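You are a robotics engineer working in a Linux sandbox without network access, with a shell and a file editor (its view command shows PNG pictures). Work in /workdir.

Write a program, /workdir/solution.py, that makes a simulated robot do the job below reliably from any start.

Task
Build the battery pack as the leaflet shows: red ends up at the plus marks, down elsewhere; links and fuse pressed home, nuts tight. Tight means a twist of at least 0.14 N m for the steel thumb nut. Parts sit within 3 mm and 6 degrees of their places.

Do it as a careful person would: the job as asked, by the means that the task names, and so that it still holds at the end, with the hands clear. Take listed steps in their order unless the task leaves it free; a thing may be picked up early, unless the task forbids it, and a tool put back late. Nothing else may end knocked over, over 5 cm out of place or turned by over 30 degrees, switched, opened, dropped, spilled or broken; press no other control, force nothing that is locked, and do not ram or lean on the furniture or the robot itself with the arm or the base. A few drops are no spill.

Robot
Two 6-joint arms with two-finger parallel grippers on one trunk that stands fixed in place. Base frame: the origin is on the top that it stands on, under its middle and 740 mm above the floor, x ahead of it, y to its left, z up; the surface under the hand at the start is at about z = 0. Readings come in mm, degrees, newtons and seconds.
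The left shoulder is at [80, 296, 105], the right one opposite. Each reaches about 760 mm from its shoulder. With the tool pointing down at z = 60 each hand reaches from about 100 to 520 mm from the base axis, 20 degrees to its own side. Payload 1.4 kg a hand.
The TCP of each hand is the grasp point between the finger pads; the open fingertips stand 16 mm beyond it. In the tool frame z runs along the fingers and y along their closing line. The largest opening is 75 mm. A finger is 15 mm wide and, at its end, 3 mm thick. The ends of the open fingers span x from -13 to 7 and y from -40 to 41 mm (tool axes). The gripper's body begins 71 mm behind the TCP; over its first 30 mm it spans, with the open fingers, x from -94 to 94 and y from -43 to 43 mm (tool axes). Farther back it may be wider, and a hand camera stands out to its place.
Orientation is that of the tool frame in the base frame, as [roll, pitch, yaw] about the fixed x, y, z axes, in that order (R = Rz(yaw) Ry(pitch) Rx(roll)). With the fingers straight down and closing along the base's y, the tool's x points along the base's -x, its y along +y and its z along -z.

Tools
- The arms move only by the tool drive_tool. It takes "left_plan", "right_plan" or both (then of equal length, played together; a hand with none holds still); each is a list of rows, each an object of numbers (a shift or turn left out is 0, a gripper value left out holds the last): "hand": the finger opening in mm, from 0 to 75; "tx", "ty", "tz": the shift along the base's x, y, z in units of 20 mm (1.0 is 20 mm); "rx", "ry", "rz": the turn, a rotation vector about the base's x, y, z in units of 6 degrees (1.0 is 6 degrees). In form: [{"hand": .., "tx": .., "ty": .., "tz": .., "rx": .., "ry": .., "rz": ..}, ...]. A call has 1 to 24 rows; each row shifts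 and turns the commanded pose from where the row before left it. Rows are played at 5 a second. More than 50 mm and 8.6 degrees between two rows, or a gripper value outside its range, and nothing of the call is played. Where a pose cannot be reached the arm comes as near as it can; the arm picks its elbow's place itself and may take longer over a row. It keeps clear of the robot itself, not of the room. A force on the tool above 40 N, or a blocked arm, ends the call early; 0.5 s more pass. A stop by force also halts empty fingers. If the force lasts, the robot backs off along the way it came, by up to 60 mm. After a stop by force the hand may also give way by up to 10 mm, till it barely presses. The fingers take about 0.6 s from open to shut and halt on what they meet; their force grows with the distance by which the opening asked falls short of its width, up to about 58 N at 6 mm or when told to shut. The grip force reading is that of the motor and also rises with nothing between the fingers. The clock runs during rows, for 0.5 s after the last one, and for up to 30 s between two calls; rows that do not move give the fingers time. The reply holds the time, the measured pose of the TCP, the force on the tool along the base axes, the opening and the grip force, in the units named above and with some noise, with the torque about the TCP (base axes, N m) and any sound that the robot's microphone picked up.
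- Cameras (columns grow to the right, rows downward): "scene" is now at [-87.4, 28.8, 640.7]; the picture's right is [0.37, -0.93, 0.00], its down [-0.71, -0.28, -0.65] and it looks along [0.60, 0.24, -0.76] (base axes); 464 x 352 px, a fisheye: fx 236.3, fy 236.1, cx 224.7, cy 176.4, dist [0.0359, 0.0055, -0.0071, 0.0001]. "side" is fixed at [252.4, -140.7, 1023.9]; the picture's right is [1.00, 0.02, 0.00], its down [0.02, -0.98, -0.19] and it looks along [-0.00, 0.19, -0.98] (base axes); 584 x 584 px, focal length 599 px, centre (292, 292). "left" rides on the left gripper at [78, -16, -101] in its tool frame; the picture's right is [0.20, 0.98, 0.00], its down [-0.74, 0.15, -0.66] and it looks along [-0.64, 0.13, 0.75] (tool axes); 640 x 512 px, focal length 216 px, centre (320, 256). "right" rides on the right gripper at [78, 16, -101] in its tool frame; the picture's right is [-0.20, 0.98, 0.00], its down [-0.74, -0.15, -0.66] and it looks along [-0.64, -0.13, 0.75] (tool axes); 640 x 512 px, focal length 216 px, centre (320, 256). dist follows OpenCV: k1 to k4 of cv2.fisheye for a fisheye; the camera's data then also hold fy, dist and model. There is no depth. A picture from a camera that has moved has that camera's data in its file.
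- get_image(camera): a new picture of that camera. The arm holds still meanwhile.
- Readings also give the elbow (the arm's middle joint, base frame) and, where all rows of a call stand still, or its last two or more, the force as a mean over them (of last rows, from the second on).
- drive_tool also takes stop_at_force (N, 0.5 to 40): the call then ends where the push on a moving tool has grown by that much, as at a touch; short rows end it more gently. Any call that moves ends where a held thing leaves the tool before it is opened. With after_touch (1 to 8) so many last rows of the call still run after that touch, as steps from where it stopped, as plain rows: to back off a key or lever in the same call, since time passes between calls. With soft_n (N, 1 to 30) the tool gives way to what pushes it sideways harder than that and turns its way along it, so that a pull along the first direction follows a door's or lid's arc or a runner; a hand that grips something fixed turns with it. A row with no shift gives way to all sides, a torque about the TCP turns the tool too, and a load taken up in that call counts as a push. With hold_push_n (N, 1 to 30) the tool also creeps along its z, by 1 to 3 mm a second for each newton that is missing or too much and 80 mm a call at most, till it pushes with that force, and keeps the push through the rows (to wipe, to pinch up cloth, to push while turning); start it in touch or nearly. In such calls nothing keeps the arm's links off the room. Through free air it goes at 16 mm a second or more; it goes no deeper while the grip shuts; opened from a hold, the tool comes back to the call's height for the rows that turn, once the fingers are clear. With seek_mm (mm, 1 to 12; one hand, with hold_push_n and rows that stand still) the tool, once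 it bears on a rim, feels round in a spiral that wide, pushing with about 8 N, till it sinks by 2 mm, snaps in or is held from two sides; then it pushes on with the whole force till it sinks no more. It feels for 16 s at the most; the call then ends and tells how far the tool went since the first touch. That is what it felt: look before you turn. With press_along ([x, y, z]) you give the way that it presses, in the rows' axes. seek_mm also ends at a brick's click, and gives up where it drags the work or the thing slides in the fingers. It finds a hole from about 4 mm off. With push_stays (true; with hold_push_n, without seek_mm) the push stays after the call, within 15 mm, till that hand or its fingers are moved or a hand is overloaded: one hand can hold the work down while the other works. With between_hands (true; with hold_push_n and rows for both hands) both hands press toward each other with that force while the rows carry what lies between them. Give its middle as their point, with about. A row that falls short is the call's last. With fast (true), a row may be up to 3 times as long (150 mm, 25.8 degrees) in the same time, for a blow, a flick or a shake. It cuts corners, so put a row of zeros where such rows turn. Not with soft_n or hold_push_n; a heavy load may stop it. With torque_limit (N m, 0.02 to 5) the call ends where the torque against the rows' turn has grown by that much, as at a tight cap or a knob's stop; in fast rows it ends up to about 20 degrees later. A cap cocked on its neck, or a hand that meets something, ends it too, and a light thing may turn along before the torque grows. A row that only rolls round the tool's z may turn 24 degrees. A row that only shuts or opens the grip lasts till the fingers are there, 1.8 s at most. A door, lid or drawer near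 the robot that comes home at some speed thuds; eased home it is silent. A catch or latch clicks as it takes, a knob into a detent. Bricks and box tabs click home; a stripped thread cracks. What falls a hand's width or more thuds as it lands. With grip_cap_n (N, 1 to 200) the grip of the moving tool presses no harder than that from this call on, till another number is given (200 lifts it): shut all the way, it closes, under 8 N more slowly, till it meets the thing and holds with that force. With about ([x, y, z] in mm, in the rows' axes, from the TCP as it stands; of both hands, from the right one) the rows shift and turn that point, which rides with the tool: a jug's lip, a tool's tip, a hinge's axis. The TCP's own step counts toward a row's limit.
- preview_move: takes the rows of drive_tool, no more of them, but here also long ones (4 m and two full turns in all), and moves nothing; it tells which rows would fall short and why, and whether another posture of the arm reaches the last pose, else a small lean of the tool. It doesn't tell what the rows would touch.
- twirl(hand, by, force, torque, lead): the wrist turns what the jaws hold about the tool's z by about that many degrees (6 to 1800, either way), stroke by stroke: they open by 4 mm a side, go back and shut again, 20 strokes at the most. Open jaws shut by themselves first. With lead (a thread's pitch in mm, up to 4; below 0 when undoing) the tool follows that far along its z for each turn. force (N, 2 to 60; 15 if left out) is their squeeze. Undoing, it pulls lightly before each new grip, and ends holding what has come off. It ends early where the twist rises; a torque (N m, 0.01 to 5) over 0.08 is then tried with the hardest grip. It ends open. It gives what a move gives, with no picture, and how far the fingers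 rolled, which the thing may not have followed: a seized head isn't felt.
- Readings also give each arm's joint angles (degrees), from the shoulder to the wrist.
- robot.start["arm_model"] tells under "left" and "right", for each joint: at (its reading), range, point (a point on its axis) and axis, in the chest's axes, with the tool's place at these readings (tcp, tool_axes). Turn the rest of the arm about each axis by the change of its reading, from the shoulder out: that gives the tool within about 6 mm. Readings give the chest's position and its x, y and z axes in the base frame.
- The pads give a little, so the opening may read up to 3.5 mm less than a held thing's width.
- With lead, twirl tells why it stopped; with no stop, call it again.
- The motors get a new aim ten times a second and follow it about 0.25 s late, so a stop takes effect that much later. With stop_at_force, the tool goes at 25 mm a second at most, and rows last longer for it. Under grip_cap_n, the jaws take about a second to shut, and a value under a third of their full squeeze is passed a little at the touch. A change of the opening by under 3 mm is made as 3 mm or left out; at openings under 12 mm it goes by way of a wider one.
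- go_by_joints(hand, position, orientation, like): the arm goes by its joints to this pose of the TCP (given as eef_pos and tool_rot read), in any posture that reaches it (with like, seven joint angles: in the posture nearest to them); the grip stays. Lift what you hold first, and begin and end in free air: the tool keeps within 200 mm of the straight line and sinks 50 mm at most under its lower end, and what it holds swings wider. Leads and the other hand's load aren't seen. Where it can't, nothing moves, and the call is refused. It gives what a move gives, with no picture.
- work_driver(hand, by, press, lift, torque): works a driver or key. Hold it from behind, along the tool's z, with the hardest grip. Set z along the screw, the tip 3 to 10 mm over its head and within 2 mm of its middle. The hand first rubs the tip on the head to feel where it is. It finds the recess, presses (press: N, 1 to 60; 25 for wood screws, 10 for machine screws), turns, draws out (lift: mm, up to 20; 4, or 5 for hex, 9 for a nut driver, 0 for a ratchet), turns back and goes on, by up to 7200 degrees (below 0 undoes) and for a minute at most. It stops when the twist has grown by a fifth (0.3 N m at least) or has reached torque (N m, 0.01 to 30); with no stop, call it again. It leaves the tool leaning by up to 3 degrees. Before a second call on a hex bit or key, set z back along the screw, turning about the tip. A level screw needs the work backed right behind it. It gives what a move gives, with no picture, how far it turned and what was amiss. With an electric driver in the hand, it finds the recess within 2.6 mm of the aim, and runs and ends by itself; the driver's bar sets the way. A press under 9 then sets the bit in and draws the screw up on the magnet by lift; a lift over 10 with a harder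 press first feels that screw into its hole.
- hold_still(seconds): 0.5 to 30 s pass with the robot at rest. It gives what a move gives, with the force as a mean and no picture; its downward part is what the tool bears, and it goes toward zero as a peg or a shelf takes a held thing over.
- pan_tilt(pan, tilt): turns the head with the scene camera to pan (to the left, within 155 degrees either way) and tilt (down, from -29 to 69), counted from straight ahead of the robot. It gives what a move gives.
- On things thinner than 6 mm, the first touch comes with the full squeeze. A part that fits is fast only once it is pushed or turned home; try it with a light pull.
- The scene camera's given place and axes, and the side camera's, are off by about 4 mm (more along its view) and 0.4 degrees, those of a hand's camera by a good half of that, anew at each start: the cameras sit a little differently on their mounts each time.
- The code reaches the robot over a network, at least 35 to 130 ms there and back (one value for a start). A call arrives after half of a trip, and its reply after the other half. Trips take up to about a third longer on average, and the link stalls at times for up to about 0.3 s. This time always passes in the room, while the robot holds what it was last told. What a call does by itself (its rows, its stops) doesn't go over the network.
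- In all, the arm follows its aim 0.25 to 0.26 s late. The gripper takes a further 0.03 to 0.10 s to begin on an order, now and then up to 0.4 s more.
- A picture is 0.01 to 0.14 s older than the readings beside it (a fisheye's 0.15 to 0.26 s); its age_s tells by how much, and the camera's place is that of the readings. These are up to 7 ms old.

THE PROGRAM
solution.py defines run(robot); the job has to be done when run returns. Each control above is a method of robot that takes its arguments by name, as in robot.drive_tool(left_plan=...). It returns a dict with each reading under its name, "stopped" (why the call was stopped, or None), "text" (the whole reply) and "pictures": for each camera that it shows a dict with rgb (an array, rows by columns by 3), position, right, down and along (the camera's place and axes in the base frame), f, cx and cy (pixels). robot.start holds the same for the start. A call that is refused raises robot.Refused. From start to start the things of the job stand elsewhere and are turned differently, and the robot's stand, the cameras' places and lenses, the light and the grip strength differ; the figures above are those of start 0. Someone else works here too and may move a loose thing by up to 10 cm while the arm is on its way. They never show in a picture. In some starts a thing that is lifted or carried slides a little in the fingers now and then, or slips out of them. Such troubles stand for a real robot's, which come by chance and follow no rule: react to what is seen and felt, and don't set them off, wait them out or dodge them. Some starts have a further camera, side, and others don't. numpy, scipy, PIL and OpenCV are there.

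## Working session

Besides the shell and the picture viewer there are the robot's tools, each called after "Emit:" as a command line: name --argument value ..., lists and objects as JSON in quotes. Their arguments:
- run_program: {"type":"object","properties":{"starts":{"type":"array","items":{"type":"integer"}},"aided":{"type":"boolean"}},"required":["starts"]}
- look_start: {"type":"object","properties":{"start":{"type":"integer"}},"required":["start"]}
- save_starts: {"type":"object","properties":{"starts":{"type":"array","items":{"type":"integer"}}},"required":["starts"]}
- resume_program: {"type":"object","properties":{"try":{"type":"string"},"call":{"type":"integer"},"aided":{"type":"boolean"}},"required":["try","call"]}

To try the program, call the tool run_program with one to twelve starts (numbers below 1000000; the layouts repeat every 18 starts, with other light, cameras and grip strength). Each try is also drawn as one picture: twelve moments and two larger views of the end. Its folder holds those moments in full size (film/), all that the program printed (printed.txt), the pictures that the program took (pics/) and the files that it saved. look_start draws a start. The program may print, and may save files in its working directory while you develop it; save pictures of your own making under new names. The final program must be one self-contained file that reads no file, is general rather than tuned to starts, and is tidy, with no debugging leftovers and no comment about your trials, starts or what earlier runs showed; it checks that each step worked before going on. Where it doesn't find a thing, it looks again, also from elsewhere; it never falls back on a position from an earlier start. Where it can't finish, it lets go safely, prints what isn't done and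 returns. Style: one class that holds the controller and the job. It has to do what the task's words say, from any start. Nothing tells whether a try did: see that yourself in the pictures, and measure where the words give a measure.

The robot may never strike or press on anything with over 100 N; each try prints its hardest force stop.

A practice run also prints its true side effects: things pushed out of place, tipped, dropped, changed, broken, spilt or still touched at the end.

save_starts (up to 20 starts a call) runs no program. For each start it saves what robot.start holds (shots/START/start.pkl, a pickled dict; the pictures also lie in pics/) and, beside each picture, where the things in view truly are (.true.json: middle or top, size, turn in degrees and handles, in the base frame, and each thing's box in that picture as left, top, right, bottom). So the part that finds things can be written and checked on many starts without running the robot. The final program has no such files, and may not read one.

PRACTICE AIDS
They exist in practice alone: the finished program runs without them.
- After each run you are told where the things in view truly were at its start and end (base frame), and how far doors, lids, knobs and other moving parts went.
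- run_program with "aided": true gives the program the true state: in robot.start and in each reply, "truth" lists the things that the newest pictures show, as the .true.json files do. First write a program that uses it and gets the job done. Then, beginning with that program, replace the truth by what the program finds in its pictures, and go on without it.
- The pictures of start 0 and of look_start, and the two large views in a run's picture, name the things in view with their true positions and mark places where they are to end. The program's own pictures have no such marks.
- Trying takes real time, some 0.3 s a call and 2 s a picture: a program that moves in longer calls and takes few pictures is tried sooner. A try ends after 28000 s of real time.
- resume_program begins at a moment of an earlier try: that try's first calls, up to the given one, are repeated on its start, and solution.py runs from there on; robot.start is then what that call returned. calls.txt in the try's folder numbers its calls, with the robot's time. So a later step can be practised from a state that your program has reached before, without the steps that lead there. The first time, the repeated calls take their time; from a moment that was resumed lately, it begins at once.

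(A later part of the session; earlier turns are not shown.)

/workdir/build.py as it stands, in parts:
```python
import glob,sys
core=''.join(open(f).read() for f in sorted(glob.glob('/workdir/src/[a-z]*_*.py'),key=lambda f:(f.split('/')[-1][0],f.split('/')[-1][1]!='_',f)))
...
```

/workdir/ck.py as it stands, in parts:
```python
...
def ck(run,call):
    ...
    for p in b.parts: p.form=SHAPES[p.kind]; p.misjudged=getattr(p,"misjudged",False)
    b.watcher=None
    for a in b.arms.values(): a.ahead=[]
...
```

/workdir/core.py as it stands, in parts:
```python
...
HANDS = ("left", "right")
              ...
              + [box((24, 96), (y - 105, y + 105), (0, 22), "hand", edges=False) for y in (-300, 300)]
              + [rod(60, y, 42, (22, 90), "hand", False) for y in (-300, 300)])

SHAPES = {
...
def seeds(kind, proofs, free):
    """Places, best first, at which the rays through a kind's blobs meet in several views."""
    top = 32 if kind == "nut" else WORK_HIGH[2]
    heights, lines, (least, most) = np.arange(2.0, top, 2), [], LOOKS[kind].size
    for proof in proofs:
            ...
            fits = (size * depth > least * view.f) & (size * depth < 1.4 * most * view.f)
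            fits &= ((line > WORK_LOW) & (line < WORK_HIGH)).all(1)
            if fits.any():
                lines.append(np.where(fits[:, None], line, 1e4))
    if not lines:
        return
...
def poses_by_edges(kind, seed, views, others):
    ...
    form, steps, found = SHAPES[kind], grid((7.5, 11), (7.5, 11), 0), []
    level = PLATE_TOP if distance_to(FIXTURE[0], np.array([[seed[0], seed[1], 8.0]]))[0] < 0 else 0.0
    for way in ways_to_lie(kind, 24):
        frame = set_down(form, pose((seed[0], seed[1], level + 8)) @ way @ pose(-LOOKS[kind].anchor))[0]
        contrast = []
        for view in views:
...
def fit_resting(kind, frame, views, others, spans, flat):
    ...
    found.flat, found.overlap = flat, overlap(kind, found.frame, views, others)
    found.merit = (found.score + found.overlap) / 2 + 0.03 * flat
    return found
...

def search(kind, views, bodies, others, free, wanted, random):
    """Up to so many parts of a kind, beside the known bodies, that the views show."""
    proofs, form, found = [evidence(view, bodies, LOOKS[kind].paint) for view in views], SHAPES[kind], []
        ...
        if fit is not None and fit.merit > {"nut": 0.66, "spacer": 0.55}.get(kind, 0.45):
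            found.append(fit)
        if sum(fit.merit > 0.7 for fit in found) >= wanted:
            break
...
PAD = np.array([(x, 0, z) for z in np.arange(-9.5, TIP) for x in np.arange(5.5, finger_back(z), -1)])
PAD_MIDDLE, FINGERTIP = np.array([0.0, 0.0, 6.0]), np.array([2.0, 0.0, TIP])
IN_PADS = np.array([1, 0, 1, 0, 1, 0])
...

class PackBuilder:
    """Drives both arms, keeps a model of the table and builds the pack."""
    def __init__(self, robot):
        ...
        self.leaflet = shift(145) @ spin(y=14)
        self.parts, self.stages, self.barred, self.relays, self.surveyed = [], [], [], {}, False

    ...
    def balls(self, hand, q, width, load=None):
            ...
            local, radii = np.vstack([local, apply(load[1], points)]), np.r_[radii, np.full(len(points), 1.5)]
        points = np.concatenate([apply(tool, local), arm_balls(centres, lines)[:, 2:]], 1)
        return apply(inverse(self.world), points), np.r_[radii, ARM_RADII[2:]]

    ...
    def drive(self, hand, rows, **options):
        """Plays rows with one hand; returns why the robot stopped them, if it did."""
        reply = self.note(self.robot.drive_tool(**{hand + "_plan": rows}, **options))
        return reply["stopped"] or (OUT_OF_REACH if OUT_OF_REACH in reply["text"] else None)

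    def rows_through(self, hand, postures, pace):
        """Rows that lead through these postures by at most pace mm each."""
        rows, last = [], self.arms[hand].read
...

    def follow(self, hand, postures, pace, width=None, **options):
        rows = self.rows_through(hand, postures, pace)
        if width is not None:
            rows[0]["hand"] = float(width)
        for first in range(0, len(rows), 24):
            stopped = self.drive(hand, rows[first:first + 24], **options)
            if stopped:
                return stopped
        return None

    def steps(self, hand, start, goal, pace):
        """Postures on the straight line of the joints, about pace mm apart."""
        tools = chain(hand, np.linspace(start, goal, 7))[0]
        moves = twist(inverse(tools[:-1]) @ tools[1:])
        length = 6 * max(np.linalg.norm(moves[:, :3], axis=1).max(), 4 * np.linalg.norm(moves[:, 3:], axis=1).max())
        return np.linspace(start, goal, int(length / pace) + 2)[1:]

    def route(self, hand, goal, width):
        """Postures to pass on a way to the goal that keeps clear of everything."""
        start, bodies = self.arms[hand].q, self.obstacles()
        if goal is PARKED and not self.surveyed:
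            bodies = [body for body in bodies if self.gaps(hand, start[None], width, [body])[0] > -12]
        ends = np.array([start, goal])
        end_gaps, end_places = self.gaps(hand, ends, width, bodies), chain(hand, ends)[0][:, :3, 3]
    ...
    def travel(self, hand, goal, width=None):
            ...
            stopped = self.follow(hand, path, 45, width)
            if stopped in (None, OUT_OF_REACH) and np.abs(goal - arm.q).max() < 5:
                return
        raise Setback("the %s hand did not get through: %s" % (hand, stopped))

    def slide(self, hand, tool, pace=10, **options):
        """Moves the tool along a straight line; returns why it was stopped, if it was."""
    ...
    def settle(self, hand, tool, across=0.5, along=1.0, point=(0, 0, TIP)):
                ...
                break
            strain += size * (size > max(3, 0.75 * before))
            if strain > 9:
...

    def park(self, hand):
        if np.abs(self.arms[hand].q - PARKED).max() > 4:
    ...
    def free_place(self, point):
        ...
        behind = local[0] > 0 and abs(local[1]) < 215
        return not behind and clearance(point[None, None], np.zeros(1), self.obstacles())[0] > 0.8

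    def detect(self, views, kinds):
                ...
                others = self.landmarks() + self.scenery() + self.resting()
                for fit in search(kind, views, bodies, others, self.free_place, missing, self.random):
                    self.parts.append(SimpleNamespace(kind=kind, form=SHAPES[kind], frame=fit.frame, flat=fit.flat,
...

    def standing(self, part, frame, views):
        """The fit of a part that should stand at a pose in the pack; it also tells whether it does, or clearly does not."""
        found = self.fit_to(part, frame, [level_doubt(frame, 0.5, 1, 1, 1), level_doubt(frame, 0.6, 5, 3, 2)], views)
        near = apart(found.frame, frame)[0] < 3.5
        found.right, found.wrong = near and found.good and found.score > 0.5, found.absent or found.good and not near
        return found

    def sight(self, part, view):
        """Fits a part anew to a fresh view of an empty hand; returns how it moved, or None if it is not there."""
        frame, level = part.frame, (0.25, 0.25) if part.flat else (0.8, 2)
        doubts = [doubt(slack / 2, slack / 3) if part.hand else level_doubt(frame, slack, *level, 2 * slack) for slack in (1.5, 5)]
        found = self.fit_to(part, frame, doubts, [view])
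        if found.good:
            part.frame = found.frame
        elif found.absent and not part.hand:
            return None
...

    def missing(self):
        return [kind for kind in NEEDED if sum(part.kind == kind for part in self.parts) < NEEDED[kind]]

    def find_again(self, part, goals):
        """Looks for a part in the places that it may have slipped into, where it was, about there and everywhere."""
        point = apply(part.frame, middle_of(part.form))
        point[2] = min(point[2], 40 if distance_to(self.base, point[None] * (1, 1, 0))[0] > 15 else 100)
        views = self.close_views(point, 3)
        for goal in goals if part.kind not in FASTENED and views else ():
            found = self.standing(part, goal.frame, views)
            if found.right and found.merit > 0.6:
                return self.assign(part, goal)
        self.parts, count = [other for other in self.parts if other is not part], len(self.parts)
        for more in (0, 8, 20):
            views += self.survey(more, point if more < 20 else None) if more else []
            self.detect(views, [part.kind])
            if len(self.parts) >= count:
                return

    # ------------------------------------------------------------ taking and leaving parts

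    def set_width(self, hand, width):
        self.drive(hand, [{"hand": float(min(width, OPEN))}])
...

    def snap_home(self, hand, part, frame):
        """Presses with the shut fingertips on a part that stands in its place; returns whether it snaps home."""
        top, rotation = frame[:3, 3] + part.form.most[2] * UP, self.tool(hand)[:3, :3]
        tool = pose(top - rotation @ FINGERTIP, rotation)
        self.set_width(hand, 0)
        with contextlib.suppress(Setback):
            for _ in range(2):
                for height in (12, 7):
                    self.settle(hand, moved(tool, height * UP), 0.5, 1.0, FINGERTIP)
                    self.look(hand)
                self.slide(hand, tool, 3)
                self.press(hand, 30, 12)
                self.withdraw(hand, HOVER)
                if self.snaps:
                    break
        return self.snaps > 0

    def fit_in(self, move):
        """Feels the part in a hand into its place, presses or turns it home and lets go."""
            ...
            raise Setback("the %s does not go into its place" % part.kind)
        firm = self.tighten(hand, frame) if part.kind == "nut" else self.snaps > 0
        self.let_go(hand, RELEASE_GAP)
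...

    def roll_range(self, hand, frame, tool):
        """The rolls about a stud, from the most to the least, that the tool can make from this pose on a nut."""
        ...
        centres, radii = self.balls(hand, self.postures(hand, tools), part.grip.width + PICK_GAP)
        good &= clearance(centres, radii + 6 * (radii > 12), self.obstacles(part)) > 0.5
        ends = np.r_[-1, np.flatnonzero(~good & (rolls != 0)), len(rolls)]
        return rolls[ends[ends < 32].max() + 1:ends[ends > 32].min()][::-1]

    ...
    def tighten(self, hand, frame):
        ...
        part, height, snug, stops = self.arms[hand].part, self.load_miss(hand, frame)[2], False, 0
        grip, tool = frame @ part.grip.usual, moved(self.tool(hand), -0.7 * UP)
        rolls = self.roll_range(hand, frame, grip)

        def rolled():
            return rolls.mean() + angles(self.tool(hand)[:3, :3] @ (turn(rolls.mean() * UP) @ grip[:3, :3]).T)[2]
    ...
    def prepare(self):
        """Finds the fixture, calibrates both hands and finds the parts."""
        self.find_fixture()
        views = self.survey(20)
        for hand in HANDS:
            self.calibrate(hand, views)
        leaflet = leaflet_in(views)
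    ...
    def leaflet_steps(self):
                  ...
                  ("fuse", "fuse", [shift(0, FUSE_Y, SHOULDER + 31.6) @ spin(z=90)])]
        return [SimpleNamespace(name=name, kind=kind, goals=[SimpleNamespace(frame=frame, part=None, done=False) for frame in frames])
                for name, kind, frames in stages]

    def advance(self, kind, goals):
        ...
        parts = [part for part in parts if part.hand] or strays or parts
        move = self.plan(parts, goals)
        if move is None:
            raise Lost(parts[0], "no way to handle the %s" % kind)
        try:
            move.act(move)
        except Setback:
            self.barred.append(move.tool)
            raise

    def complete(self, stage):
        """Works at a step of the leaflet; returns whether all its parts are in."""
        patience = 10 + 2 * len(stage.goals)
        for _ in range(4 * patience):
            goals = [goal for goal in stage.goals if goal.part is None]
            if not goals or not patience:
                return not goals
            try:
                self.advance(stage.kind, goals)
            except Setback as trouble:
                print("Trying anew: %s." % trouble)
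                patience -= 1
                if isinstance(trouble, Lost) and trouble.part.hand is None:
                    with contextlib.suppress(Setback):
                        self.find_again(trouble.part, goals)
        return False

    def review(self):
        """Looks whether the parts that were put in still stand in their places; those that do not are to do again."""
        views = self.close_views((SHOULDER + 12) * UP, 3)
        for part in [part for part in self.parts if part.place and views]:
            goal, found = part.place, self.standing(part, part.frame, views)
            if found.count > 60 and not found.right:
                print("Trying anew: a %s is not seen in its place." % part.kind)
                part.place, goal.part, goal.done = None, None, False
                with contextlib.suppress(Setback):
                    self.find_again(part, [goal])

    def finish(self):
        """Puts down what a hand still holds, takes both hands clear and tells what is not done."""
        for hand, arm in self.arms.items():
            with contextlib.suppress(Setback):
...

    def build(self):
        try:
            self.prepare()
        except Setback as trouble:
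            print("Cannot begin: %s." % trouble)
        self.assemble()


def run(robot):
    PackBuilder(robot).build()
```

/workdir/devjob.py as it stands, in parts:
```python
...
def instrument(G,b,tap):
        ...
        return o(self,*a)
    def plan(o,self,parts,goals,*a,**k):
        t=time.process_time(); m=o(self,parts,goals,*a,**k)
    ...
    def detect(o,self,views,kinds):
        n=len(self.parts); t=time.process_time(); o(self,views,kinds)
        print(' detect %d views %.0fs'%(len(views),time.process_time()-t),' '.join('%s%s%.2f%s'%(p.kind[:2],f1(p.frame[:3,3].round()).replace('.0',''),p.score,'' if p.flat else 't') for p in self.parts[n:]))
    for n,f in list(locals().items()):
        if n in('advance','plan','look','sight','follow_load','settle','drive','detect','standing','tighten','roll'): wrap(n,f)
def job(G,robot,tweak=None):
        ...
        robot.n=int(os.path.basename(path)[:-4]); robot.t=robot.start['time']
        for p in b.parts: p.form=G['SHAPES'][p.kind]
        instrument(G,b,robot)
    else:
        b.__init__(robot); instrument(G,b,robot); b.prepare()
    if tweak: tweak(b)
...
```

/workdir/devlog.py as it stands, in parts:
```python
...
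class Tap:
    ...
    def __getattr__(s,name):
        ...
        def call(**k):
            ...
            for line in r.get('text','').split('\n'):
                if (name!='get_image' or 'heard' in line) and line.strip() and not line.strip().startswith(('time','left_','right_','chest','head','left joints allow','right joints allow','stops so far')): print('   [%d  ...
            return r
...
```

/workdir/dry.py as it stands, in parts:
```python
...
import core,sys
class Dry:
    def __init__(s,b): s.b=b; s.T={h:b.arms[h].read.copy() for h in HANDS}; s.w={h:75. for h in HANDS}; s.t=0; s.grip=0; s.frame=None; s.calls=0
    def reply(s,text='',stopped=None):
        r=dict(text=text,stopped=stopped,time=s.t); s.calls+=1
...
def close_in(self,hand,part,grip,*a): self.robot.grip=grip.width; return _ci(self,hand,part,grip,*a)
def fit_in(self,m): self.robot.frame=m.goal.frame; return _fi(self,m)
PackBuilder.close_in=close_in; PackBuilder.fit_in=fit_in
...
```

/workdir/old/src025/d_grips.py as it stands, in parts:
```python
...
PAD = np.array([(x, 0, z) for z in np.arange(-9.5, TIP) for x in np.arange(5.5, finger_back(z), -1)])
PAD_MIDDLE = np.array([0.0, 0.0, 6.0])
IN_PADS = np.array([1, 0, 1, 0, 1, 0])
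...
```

View /workdir/v/tmp.png

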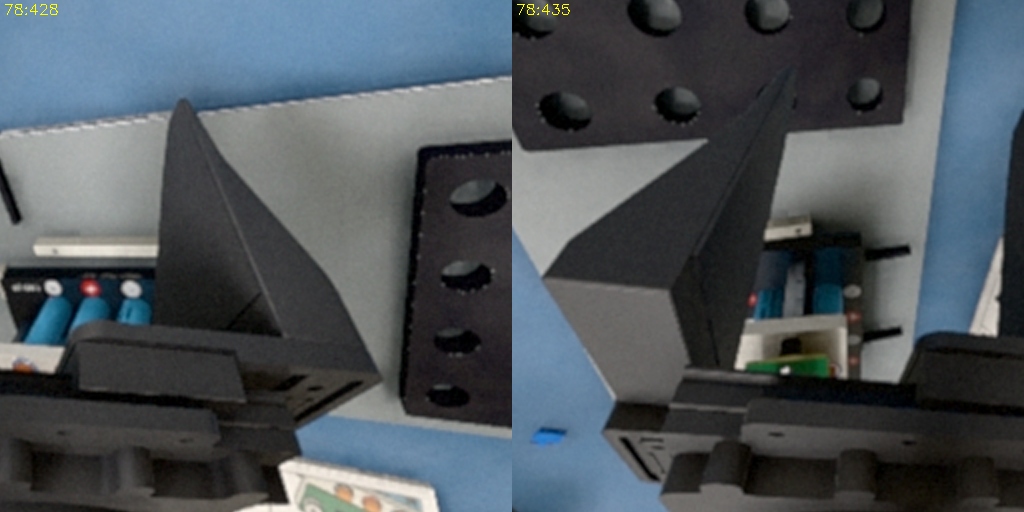

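```bash
cd /workdir && python - <<'E'
from util import *
ims=[up(np.array(Image.open(f'runs/027_start78/film/{f}.png').convert('RGB'))[100:300,40:340],2) for f in ('08_1659s','11_3087s')]
save('tmp',mosaic(ims,2))
E
```

```text
(no output)
```

View /workdir/v/tmp.png

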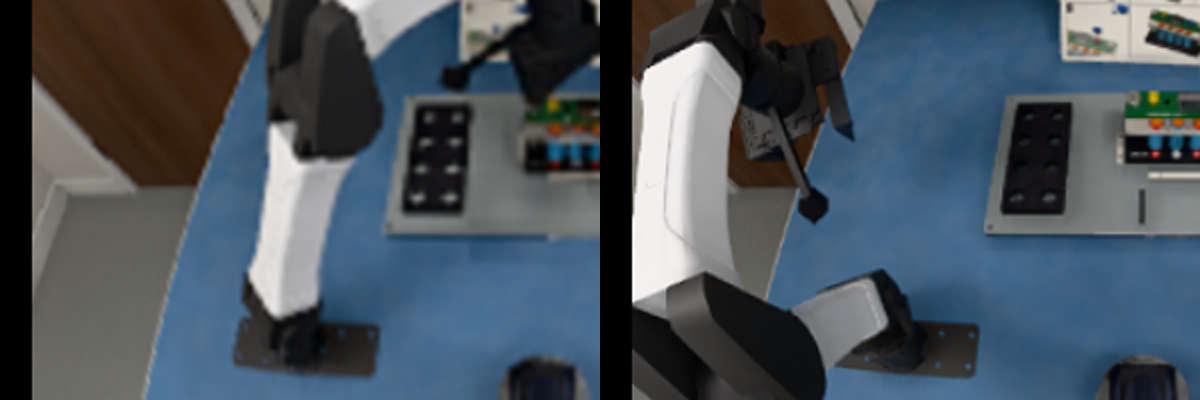

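```bash
cat /tmp/bash_jobs.1000/47d5f4bb1eb5/stdout | cut -c1-150 | head -30; tail -3 /tmp/bash_jobs.1000/47d5f4bb1eb5/stderr; cat /workdir/ed.py; cat /workdir/tails/mix.py
```

```text
668
027_start74 [156] cell 0.79 0.64 [-0.4 -0.1 -0.9] -> e0.77/92 m0.70 [-2.2  1.5  0.9]
{'cell': (10, 150), 'holder': (0, 18), 'link': (1, 22), 'spacer': (0, 17), 'nut': (5, 69), 'fuse': (6, 49), 'board': (1, 9)} 1080.9804236888885
bash: line 335:  9605 Killed                     python t41.py 1 > /tmp/b.txt
import glob
def _p(path):
    if '/' in path: return path
    if path.startswith(('dev','lk')): return '/workdir/'+path
    return glob.glob('/workdir/src/'+path.replace('.py','')+'*.py')[0]
def sub(path, old, new, count=1):
    path=_p(path); s=open(path).read(); assert old in s, (path, old[:70]); open(path,'w').write(s.replace(old,new,count))
def cut(path, a, b, new):
    """replace from the start of a up to the start of b"""
    path=_p(path); s=open(path).read(); i=s.index(a); j=len(s) if b is None else s.index(b,i+1); open(path,'w').write(s[:i]+new+s[j:])

import sys; sys.path.insert(0,'/workdir')
from devjob import *
def tweak(b):
    n=int(os.getcwd().split('start')[-1]); J=json.load(open('/workdir/mix.json')); want=J.get(str(n),J['*'])
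    for s,k in zip(b.stages,want): s.goals=s.goals[:k]
    if n in J.get('weak',[]):
        for k in LATCHED: FITS[k].pushes=(2,)
@logged
def run(robot): job(globals(),robot,tweak)
```

```bash
cd /workdir && cat > /tmp/e2.py <<'E'
import sys; sys.path.insert(0,'/workdir'); from ed import *
# --- robot's own shoulders
sub('b2_','''              + [rod(60, y, 42, (22, 90), "hand", False) for y in (-300, 300)])''',
'''              + [rod(60, y, 42, (22, 70), "hand", False) for y in (-300, 300)]
              + [rod(66, y, 58, (70, 145), "hand", False) for y in (-300, 300)])''')
sub('e1_','arm_balls(centres, lines)[:, 2:]','arm_balls(centres, lines)[:, 3:]')
sub('e1_','ARM_RADII[2:]','ARM_RADII[3:]')
# --- follow
cut('e1_','    def rows_through(','    def steps(','''    def follow(self, hand, postures, pace, width=None, **options):
        """Leads an arm through postures; returns why it was stopped, if it was.

        Where something holds the arm back, its aim is taken back to where it is.
        """
        arm = self.arms[hand]
        poses = waypoints([arm.read, *chain(hand, np.array(postures))[0]], pace)
        for first in range(0, len(poses) - 1, 24):
            some = poses[first:first + 25]
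            stopped = self.drive(hand, rows_along(some, width), **options)
            if stopped in (None, OUT_OF_REACH) and apart(arm.read, some[-1])[0] > 22:
                self.drive(hand, rows_along(waypoints([some[-1], arm.read], 45)[:25]))
                return "held back"
            if stopped:
                return stopped
        return None

''')
sub('e1_','''class PackBuilder:''','''def waypoints(poses, pace):
    """Poses on the straight ways between these, at most pace mm apart."""
    found = poses[:1]
    for start, end in zip(poses, poses[1:]):
        count = int(np.max(np.divide(apart(start, end), (pace, min(8, pace / 2))))) + 1
        found += [between(start, end, (k + 1) / count) for k in range(count)]
    return found


def rows_along(poses, width=None):
    """The rows of drive_tool that lead from the first of these poses through the others."""
    opening = {} if width is None else {"hand": float(width)}
    steps = [np.r_[(end - start)[:3, 3] / 20, angles(end[:3, :3] @ start[:3, :3].T) / 6] for start, end in zip(poses, poses[1:])]
    return [dict(zip(("tx", "ty", "tz", "rx", "ry", "rz"), step.tolist()), **opening) for step in steps]


class PackBuilder:''')
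sub('e1_','''        if goal is PARKED and not self.surveyed:
            bodies = [body for body in bodies if self.gaps(hand, start[None], width, [body])[0] > -12]
''','')
sub('e1_','''            if stopped in (None, OUT_OF_REACH) and np.abs(goal - arm.q).max() < 5:
                return
''','''            if stopped in (None, OUT_OF_REACH) and np.abs(goal - arm.q).max() < 5:
                return
            if arm.part:
                self.check_hold(hand)
''')
sub('e1_','strain += size * (size > max(3, 0.75 * before))','strain += size * (size > max(1.8, 0.75 * before))')
sub('e1_','''    def park(self, hand):''','''    def back_off(self, hand):
        """Draws a hand straight back till its arm is well clear of the room."""
        arm = self.arms[hand]
        q = joints_for(hand, np.array([moved(arm.read, (-back, 0, 0)) for back in range(0, 121, 20)]))
        clear = self.gaps(hand, q, arm.width, self.scenery()).argmax()
        if clear:
            self.follow(hand, q[1:clear + 2], 21)

    def park(self, hand):''')
sub('e1_','self.parts, self.stages, self.barred, self.relays, self.surveyed = [], [], [], {}, False','self.parts, self.stages, self.barred, self.misses, self.relays, self.surveyed = [], [], [], [], {}, False')
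sub('e5_','''        self.find_fixture()
''','''        self.find_fixture()
        for hand in HANDS:
            self.back_off(hand)
''')
# --- suspicion
sub('c2_','''def search(kind, views, bodies, others, free, wanted, random):
    """Up to so many parts of a kind, beside the known bodies, that the views show."""''',
'''def search(kind, views, bodies, others, free, misgiving, wanted, random):
    """Up to so many parts of a kind, beside the known bodies, that the views show.

    free tells where a part can be, and misgiving how much less a fit counts there.
    """''')
sub('c2_','''            found.append(fit)
        if sum(''','''            fit.misgiving = misgiving(apply(fit.frame, middle_of(form))) + 0.15 * (kind == "spacer" and not fit.flat)
            fit.merit -= fit.misgiving
            found.append(fit)
        if sum(''')
sub('e2_','''        return not behind and clearance(point[None, None], np.zeros(1), self.obstacles())[0] > 0.8
''','''        on_robot = point[2] > 35 and distance_to(STAND, apply(self.world, [point]))[0] < 25
        return not behind and not on_robot and clearance(point[None, None], np.zeros(1), self.obstacles())[0] > 0.8

    def misgiving(self, point):
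        """How much less a part is believed to be at a point, for the picks that failed there."""
        return 0.07 * min(4, sum(np.linalg.norm(point - miss) < 15 for miss in self.misses))
''')
cut('e2_','                for fit in search(kind, views',None,'''                self.parts += [
                    SimpleNamespace(kind=kind, form=SHAPES[kind], frame=fit.frame, flat=fit.flat, doubtful=fit.misgiving > 0.1,
                                    score=fit.merit, hand=None, place=None, regrips=0, slid=False, misjudged=False)
                    for fit in search(kind, views, bodies, others, self.free_place, self.misgiving, missing, self.random)]
''')
# --- standing / find_again
cut('e4_','    def standing(','    def sight(','''    def standing(self, part, frame, views):
        """The fit of a part that should stand at a pose in the pack; it also tells whether it does, or clearly does not.

        A part that has yet to be pressed or turned home may stand higher.
        """
        play = FITS[part.kind].entry * (part.kind in FASTENED)
        raised = [moved(frame, height * UP) for height in np.arange(2, play, 2)]
        found = self.fit_to(part, frame, [level_doubt(frame, 0.5, 1, 1, 1), level_doubt(frame, 0.6, 5, 3, 2)], views, raised)
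        miss = found.frame[:3, 3] - frame[:3, 3]
        found.height = np.clip(miss[2], 0, play)
        near = np.linalg.norm(miss - found.height * UP) < 3.5 and found.frame[:3, 2] @ frame[:3, 2] > 0.96
        found.right, found.wrong = near and found.good and found.score > 0.5, found.absent or found.good and not near
        return found

''')
cut('e4_','    def missing(self):','    # ------------------------------------------------------------ taking and leaving','''    def find_again(self, part, goals):
        """Looks for a part in the places that it may have slipped into, where it was, about there and everywhere."""
        point = apply(part.frame, middle_of(part.form))
        point[2] = min(point[2], 40 if distance_to(self.base, point[None] * (1, 1, 0))[0] > 15 else 112)
        views = self.close_views(point, 3)
        for goal in goals if views else ():
            found = self.standing(part, goal.frame, views)
            if found.right and found.merit > 0.6 and goal.part is None:
                return self.assign(part, goal, part.kind not in FASTENED, found.height)
        known = [other for other in self.parts if other is not part]
        self.parts = list(known)
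        for more in (0, 8, 20):
            views += self.survey(more, point if more < 20 else None) if more else []
            self.parts = list(known)
            self.detect(views, [part.kind])
            if not all(found.doubtful for found in self.parts[len(known):]):
                return

''')
cut('e4_','    def snap_home(','    def fit_in(','''    def snap_home(self, hand, part, frame):
        """Presses with the shut fingertips on the middle of a part, then on its ends; returns whether it snaps home."""
        rotation = self.tool(hand)[:3, :3]
        tip = np.array([1.5 - np.clip(40 * rotation[2, 0], -4, 4), 0, TIP])
        self.set_width(hand, 0)
        for side in (0, 0.55, -0.55):
            tool = pose(apply(frame, part.form.most * (side, 0, 1)) - rotation @ tip, rotation)
            for height in (14, 8):
                self.settle(hand, moved(tool, height * UP), 0.5, 1.0, tip)
                self.look(hand)
            self.slide(hand, moved(tool, 2 * UP), 3)
            self.press(hand, 22 if side else 30, 12)
            self.withdraw(hand, HOVER)
            if self.snaps:
                break
        return self.snaps > 0

''')
cut('e4_','        firm = self.tighten(hand, frame) if','    def roll_range(','''        self.leave(hand, frame, move.goal)

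    def leave(self, hand, frame, goal):
        """Lets go of the part in a hand at its goal, a nut after turning it home, and checks that it sits there."""
        part = self.arms[hand].part
        firm = self.tighten(hand, frame) if part.kind == "nut" else self.snaps > 0
        self.let_go(hand, RELEASE_GAP)
        found = self.standing(part, frame, [self.look(hand)])
        if not firm and (not found.right if part.kind in FASTENED else found.wrong):
            raise Lost(part, "the %s does not sit in its place" % part.kind)
        self.assign(part, goal, firm or part.kind not in FASTENED, found.height)

    def assign(self, part, goal, done, height=0.0):
        part.frame, part.flat = moved(goal.frame, (not done) * height * UP), False
        part.place, goal.part, goal.done = goal, part, done

    def fasten(self, goal):
        """Goes back to a part that stands in its place but is not fast, and presses or turns it home."""
        part, goal.tries, self.snaps = goal.part, goal.tries + 1, 0
        found = self.fitting_stances(part, goal.frame[None], grips(part.kind))
        if not np.isfinite(found.cost).any():
            raise Setback("no way to fasten the %s" % part.kind)
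        k = found.cost.argmin()
        hand, tool, grip = HANDS[found.hand[k]], found.tool[k], grips(part.kind)[found.way[k]]
        self.barred.append(tool)
        self.park(OTHER[hand])
        if part.kind == "nut":
            part.in_hand = self.close_in(hand, part, grip, part.frame @ inverse(goal.frame) @ tool, UP)
            self.arms[hand].part, part.hand, part.grip = part, hand, grip
            return self.leave(hand, tool @ inverse(grip.tool), goal)
        self.travel(hand, self.posture(hand, moved(tool, (HOVER + 6) * UP)), 20)
        self.look(hand)
        if self.snap_home(hand, part, goal.frame):
            self.assign(part, goal, True)
        elif not self.standing(part, goal.frame, [self.look(hand)]).right:
            raise Lost(part, "the %s does not sit in its place" % part.kind)

''')
sub('e4_','''        grip, tool = frame @ part.grip.usual, moved(self.tool(hand), -0.7 * UP)
        rolls =''','''        grip, tool = frame @ part.grip.usual, moved(self.tool(hand), -0.7 * UP)
        with contextlib.suppress(Setback):
            self.park(OTHER[hand])
        rolls =''')
sub('e4_','''        good &= clearance(centres, radii + 6 * (radii > 12), self.obstacles(part)) > 0.5
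''','''        good &= clearance(centres, radii + 6 * (radii > 12), self.obstacles(part)) > 0.5
        good &= self.gaps(hand, self.postures(hand, tools), part.grip.width + PICK_GAP, []) > 8
''')
sub('d_','PAD_MIDDLE, FINGERTIP = np.array([0.0, 0.0, 6.0]), np.array([2.0, 0.0, TIP])','PAD_MIDDLE = np.array([0.0, 0.0, 6.0])')
# --- job
sub('e5_','''        return [SimpleNamespace(name=name, kind=kind, goals=[SimpleNamespace(frame=frame, part=None, done=False) for frame in frames])
                for name, kind, frames in stages]''','''        return [SimpleNamespace(name=name, kind=kind,
                                goals=[SimpleNamespace(frame=frame, part=None, done=False, tries=0) for frame in frames])
                for name, kind, frames in stages]''')
cut('e5_','        move = self.plan(parts, goals)','    def review(','''        move = self.plan(parts, goals)
        part = move.part if move else parts[0]
        point, loose = apply(part.frame, middle_of(part.form)), part.hand is None
        try:
            if move is None:
                raise Lost(part, "no way to handle the %s" % kind)
            move.act(move)
        except Setback as trouble:
            self.barred += [move.tool] if move else []
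            if loose and part.hand is None:
                self.misses.append(point)
                if self.misgiving(point) > 0.2:
                    raise Lost(part, str(trouble)) from trouble
            raise

    def complete(self, stage):
        """Works at a step of the leaflet; returns whether all its parts are in."""
        patience = 10 + 2 * len(stage.goals)
        for _ in range(4 * patience):
            empty = [goal for goal in stage.goals if goal.part is None]
            slack = [goal for goal in stage.goals if goal.part and not goal.done and goal.tries < 3]
            if not patience or not empty + slack:
                break
            try:
                if slack:
                    self.fasten(slack[0])
                else:
                    self.advance(stage.kind, empty)
            except Setback as trouble:
                print("Trying anew: %s." % trouble)
                patience -= 1
                if isinstance(trouble, Lost) and trouble.part.hand is None:
                    self.recover(trouble.part, stage.goals)
        return all(goal.part for goal in stage.goals)

    def recover(self, part, goals):
        """Takes back that a part is in its place, if it was thought to be, and finds it."""
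        if part.place:
            part.place.part, part.place.done, part.place = None, False, None
        with contextlib.suppress(Setback):
            self.find_again(part, goals)

''')
sub('e5_','''            goal, found = part.place, self.standing(part, part.frame, views)''','''            found = self.standing(part, part.frame, views)''')
sub('e5_','''                part.place, goal.part, goal.done = None, None, False
                with contextlib.suppress(Setback):
                    self.find_again(part, [goal])
''','''                self.recover(part, [part.place])
''')
E
python /tmp/e2.py && python build.py && grep -n "missing()\|FINGERTIP\|rows_through" src/*.py; cat > /tmp/t.py <<'E'
import sys; sys.path.insert(0,'/workdir')
from t39 import *
from dry import Dry
for n in [0,1,2,3,4,5,6,7,8,12]:
    b=first(n); b.robot=Dry(b); out=''
    f0=b.follow; log=[]
    def follow(hand,P,*a,**k):
        log.append((hand[0],len(P),int(b.gaps(hand,np.array(P),75,b.obstacles()).min()),int(joint_room(np.array(P),75).min()))); return f0(hand,P,*a,**k)
    b.follow=follow
    for h in HANDS: b.back_off(h)
    log.append('|')
    for h in HANDS: b.park(h)
    print(n,log)
E
python /tmp/t.py
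```

```text
0 ['|', ('l', 20, 16, 6), ('r', 8, 16, 5)]
1 [('l', 3, 8, 10), ('r', 2, 16, 6), '|', ('l', 6, 16, 12), ('r', 6, 16, 10)]
2 [('l', 3, -3, -4), ('r', 4, -9, 6), '|', ('l', 6, 16, -2), ('r', 6, 16, 10)]
3 [('r', 2, 16, 6), '|', ('l', 6, 16, 9), ('r', 6, 16, 10)]
4 [('l', 4, -3, 8), '|', ('l', 6, 16, 10), ('r', 8, 16, 5)]
5 [('l', 6, -20, 5), '|', ('l', 10, 16, 8), ('r', 8, 16, 5)]
6 [('r', 2, 16, 6), '|', ('l', 6, 16, 10), ('r', 6, 16, 10)]
7 [('l', 3, -3, -4), ('r', 4, -21, 6), '|', ('l', 6, 16, -2), ('r', 6, 16, 10)]
8 [('l', 2, 16, 6), '|', ('l', 6, 16, 10), ('r', 8, 16, 5)]
12 [('l', 4, -14, 12), ('r', 2, 16, 6), '|', ('l', 6, 16, 13), ('r', 6, 16, 10)]
```

```bash
cd /workdir && cat > /tmp/e3.py <<'E'
import sys; sys.path.insert(0,'/workdir'); from ed import *
sub('e4_','''        for goal in goals if views else ():
            found = self.standing(part, goal.frame, views)
            if found.right and found.merit > 0.6 and goal.part is None:''','''        for goal in [goal for goal in goals if views and goal.part is None]:
            found = self.standing(part, goal.frame, views)
            if found.right and found.merit > 0.6:''')
sub('e4_','''            self.set_width(hand, 0)
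            self.check_hold(hand)
            stroke =''','''            self.set_width(hand, 0)
            if not holds(self.arms[hand].width, part.grip):
                break
            stroke =''')
cut('e1_','def rows_along(','class PackBuilder','''def rows_along(poses):
    """The rows of drive_tool that lead from the first of these poses through the others."""
    steps = [np.r_[(end - start)[:3, 3] / 20, angles(end[:3, :3] @ start[:3, :3].T) / 6] for start, end in zip(poses, poses[1:])]
    return [dict(zip(("tx", "ty", "tz", "rx", "ry", "rz"), step.tolist())) for step in steps]


''')
sub('e1_','''            stopped = self.drive(hand, rows_along(some, width), **options)
''','''            rows = rows_along(some)
            if width is not None and not first:
                rows[0]["hand"] = float(width)
            stopped = self.drive(hand, rows, **options)
''')
sub('c2_','''    top = 32 if kind == "nut" else WORK_HIGH[2]
    heights, lines, (least, most) = np.arange(2.0, top, 2), [], LOOKS[kind].size''','''    heights, lines, (least, most) = np.arange(2.0, WORK_HIGH[2], 2), [], LOOKS[kind].size''')
sub('c2_','''            fits &= ((line > WORK_LOW) & (line < WORK_HIGH)).all(1)
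''','''            fits &= ((line > WORK_LOW) & (line < WORK_HIGH)).all(1)
            if kind == "nut":
                fits &= (heights < 36) | (heights > SHOULDER + 8) & (np.abs(line[:, :2]) < (35, 85)).all(1)
''')
sub('c2_','''    level = PLATE_TOP if distance_to(FIXTURE[0], np.array([[seed[0], seed[1], 8.0]]))[0] < 0 else 0.0
    for way in ways_to_lie(kind, 24):
        frame = set_down(form, pose((seed[0], seed[1], level + 8)) @ way @ pose(-LOOKS[kind].anchor))[0]
        contrast = []''','''    floor = PLATE_TOP if distance_to(FIXTURE[0], np.array([[seed[0], seed[1], 8.0]]))[0] < 0 else 0.0
    below = seed[2] - trace(others, seed, -UP[None])[0][0]
    for level, way in itertools.product([floor] * int(seed[2] < 40) + [below] * int(below > 21), ways_to_lie(kind, 24)):
        frame = pose(seed) @ way @ pose(-LOOKS[kind].anchor)
        frame, contrast = moved(frame, (level + 0.15 - apply(frame, form.points)[:, 2].min()) * UP), []''')
sub('/workdir/ck.py','    b.watcher=None','    b.watcher=None; b.misses=getattr(b,"misses",[])')
sub('devjob.py',"        for p in b.parts: p.form=G['SHAPES'][p.kind]","""        for p in b.parts: p.form=G['SHAPES'][p.kind]
        b.misses=getattr(b,'misses',[])
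        for s in b.stages:
            for g in s.goals: g.tries=getattr(g,'tries',0)""")
sub('devjob.py',"    def plan(o,self,parts","""    def fasten(o,self,goal):
        print('== call',tap.n,'t=%.0f'%tap.t,goal.part.kind,0,'cpu %.0f'%time.process_time()); print(' FASTEN'); return o(self,goal)
    def follow(o,self,hand,postures,*a,**k):
        r=o(self,hand,postures,*a,**k); d=apart(self.arms[hand].read,G['chain'](hand,postures[-1])[0])[0]
        if r=='held back' or d>12 and not r: print('   LAG %.0f'%d,r)
        return r
    def plan(o,self,parts""")
sub('devjob.py',"'tighten','roll')","'tighten','roll','fasten','follow')")
sub('devlog.py',"'stops so far')","'stops so far','hardest press')")
E
python /tmp/e3.py && python build.py && cat > t42.py <<'E'
"""redo the first detection (spacer, nut) of logged runs: python t42.py run ..."""
from lk import *
from ck import ck
import time
for r in sys.argv[1:]:
    first=min(int(os.path.basename(f)[:-4]) for f in glob.glob(f'runs/{r}/ck/*.pkl')); b=ck(r,first); vs=[]
    for k,v in looks(r).items():
        if v.n<=first:
            v=get(r,k); ch=inverse(v.tool)@v.frame@inverse(b.arms[v.hand].mount)
            v.own=[(gripper_shape(round(v.width)),v.tool@ch),(gripper_shape(round(v.other[1])),v.other[0])]; v.gain=steady_gain(v.gain,b.arms[v.hand].gains+[v.gain]); vs.append(v)
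    d=lambda: ' '.join('%s%s%.2f%s'%(p.kind[:2],p.frame[:3,3].round().astype(int).tolist(),p.score,'' if p.flat else 't') for p in b.parts if p.kind in('spacer','nut')).replace(', ',',')
    old=d(); b.parts=[p for p in b.parts if p.kind not in('spacer','nut')]; t=time.time(); b.detect(vs,['spacer','nut']); print(r[-2:],old,'\n  ',d(),'%.0fs'%(time.time()-t),flush=True)
    for v in vs: vars(v).clear()
E
export OMP_NUM_THREADS=1 OPENBLAS_NUM_THREADS=1; python t42.py 027_start{55,67,68,69,70,71} > /tmp/a.txt & python t42.py 027_start{72,74,75,77,78} > /tmp/b.txt; wait; cat /tmp/a.txt /tmp/b.txt
```

```text
55 sp[69,-175,9]0.93t sp[32,-200,9]0.92t nu[-18,-228,10]0.89 nu[107,-192,10]0.85 
   sp[69,-175,10]0.93 sp[32,-200,9]0.77t nu[-18,-228,10]0.89 nu[107,-192,10]0.85 5s
67 sp[47,-211,10]0.76 sp[-16,-186,10]0.75 nu[93,-192,10]0.89 nu[33,-120,10]0.85 
   sp[47,-211,10]0.76 sp[-16,-186,10]0.75 nu[93,-192,10]0.89 nu[33,-120,10]0.85 8s
68 sp[-12,144,10]0.81 sp[-5,-163,10]0.80 nu[58,-196,10]0.82 
   sp[-12,144,10]0.81 sp[-5,-163,10]0.80 nu[58,-196,10]0.82 14s
69 sp[58,134,10]0.92 sp[86,-162,10]0.91 nu[89,-222,10]0.89 nu[-8,-173,10]0.85 
   sp[86,-162,10]0.91 sp[58,134,9]0.76t nu[89,-222,10]0.90 nu[-8,-173,10]0.85 5s
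70 sp[53,-136,10]0.97 sp[91,-230,10]0.94 nu[128,-145,0]0.74 nu[114,-185,10]0.73 
   sp[53,-136,10]0.96 sp[91,-230,10]0.94 nu[128,-145,0]0.74 nu[114,-185,10]0.73 6s
71 sp[66,75,10]0.94 sp[-264,219,77]0.82t nu[26,-135,10]0.87 nu[13,-175,10]0.85 
   sp[66,75,10]0.93 sp[99,64,9]0.73t nu[26,-135,10]0.87 nu[13,-175,10]0.85 5s
72 sp[127,-179,-1]0.93t sp[109,-206,10]0.89 nu[-10,139,10]0.91 nu[35,-207,10]0.86 
   sp[109,-206,10]0.89 sp[127,-179,-1]0.78t nu[-10,139,10]0.91 nu[35,-207,10]0.86 5s
74 sp[138,41,0]0.84 sp[-262,78,49]0.72t nu[37,-200,10]0.83 nu[115,-144,10]0.76 
   sp[138,41,0]0.84 nu[37,-200,10]0.83 nu[114,-144,10]0.76 15s
75 sp[123,-135,0]0.90 sp[42,-213,10]0.71 nu[59,-168,10]0.78 nu[127,-186,0]0.78 
   sp[123,-135,0]0.90 sp[42,-213,10]0.71 nu[59,-168,10]0.78 nu[127,-186,0]0.78 5s
77 sp[85,-128,10]0.97 sp[85,-211,10]0.95 nu[121,-133,0]0.77 nu[134,75,0]0.74 
   sp[85,-128,10]0.96 sp[85,-211,10]0.95 nu[121,-133,0]0.77 nu[134,75,0]0.74 6s
78 sp[0,-197,10]0.98 sp[33,-203,9]0.97t nu[39,-123,10]0.87 nu[128,64,0]0.83 
   sp[0,-197,10]0.98 sp[33,-203,9]0.82t nu[39,-123,10]0.87 nu[128,64,0]0.83 4s
```

```bash
cd /workdir && cat > /tmp/e4.py <<'E'
import sys; sys.path.insert(0,'/workdir'); from ed import *
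sub('c2_','found.merit = (found.score + found.overlap) / 2 + 0.03 * flat','found.merit = (found.score + found.overlap) / 2 + (0.03 if flat else -0.08 * (kind == "spacer"))')
sub('c2_','+ 0.15 * (kind == "spacer" and not fit.flat)','+ 0.11 * (kind == "spacer" and not fit.flat)')
sub('e1_','''        reply = self.note(self.robot.drive_tool(**{hand + "_plan": rows}, **options))
''','''        try:
            reply = self.note(self.robot.drive_tool(**{hand + "_plan": rows}, **options))
        except self.robot.Refused as refusal:
            raise Setback("a move was refused: %s" % refusal) from refusal
''')
cut('e5_','    def build(self):','def run(','''    def build(self):
        for _ in range(3):
            try:
                self.prepare()
                break
            except Setback as trouble:
                print("Trying anew: %s." % trouble)
        self.assemble()


''')
sub('/workdir/dry.py','class Dry:\n','class Dry:\n    Refused=KeyboardInterrupt\n')
sub('/workdir/tails/mix.py','''FITS[k].pushes=(2,)
''','''FITS[k].pushes=(2,)
        o=PackBuilder.roll; st=[0]; h=globals()['holds']
        def roll(self,*a,**k):
            st[0]+=bool(k); return o(self,*a,**k)
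        def holds(w,g):
            if st[0] in(3,18): st[0]+=1; return False
            return h(w,g)
        PackBuilder.roll=roll; globals()['holds']=holds
''')
E
python /tmp/e4.py && python build.py mix && echo '{"*":[4,4,1,4,2,1,2,1],"weak":[90,93]}' > mix.json && ls v/parts* | head -3 && cat > /tmp/d.py <<'E'
import sys; sys.path.insert(0,'/workdir')
import runpy,core
from core import *
o=PackBuilder.leave; seen=set()
def leave(self,hand,frame,goal):
    o(self,hand,frame,goal)
    if id(goal) not in seen and goal.part.kind in FASTENED: seen.add(id(goal)); self.assign(goal.part,goal,False,3.); print('undone',goal.part.kind)
PackBuilder.leave=leave
sys.argv=['dry.py','0']; runpy.run_path('/workdir/dry.py',run_name='__main__')
E
K=link,nut,fuse python /tmp/d.py 2>&1 | tail -20
```

```text
v/parts0.pkl
v/parts1.pkl
v/parts10.pkl
undone link
undone link
undone link
undone link
Not done: links.
undone nut
undone nut
The battery pack is built.
undone fuse
Not done: fuse.
0 sim 1750 calls 785 cpu 19
```

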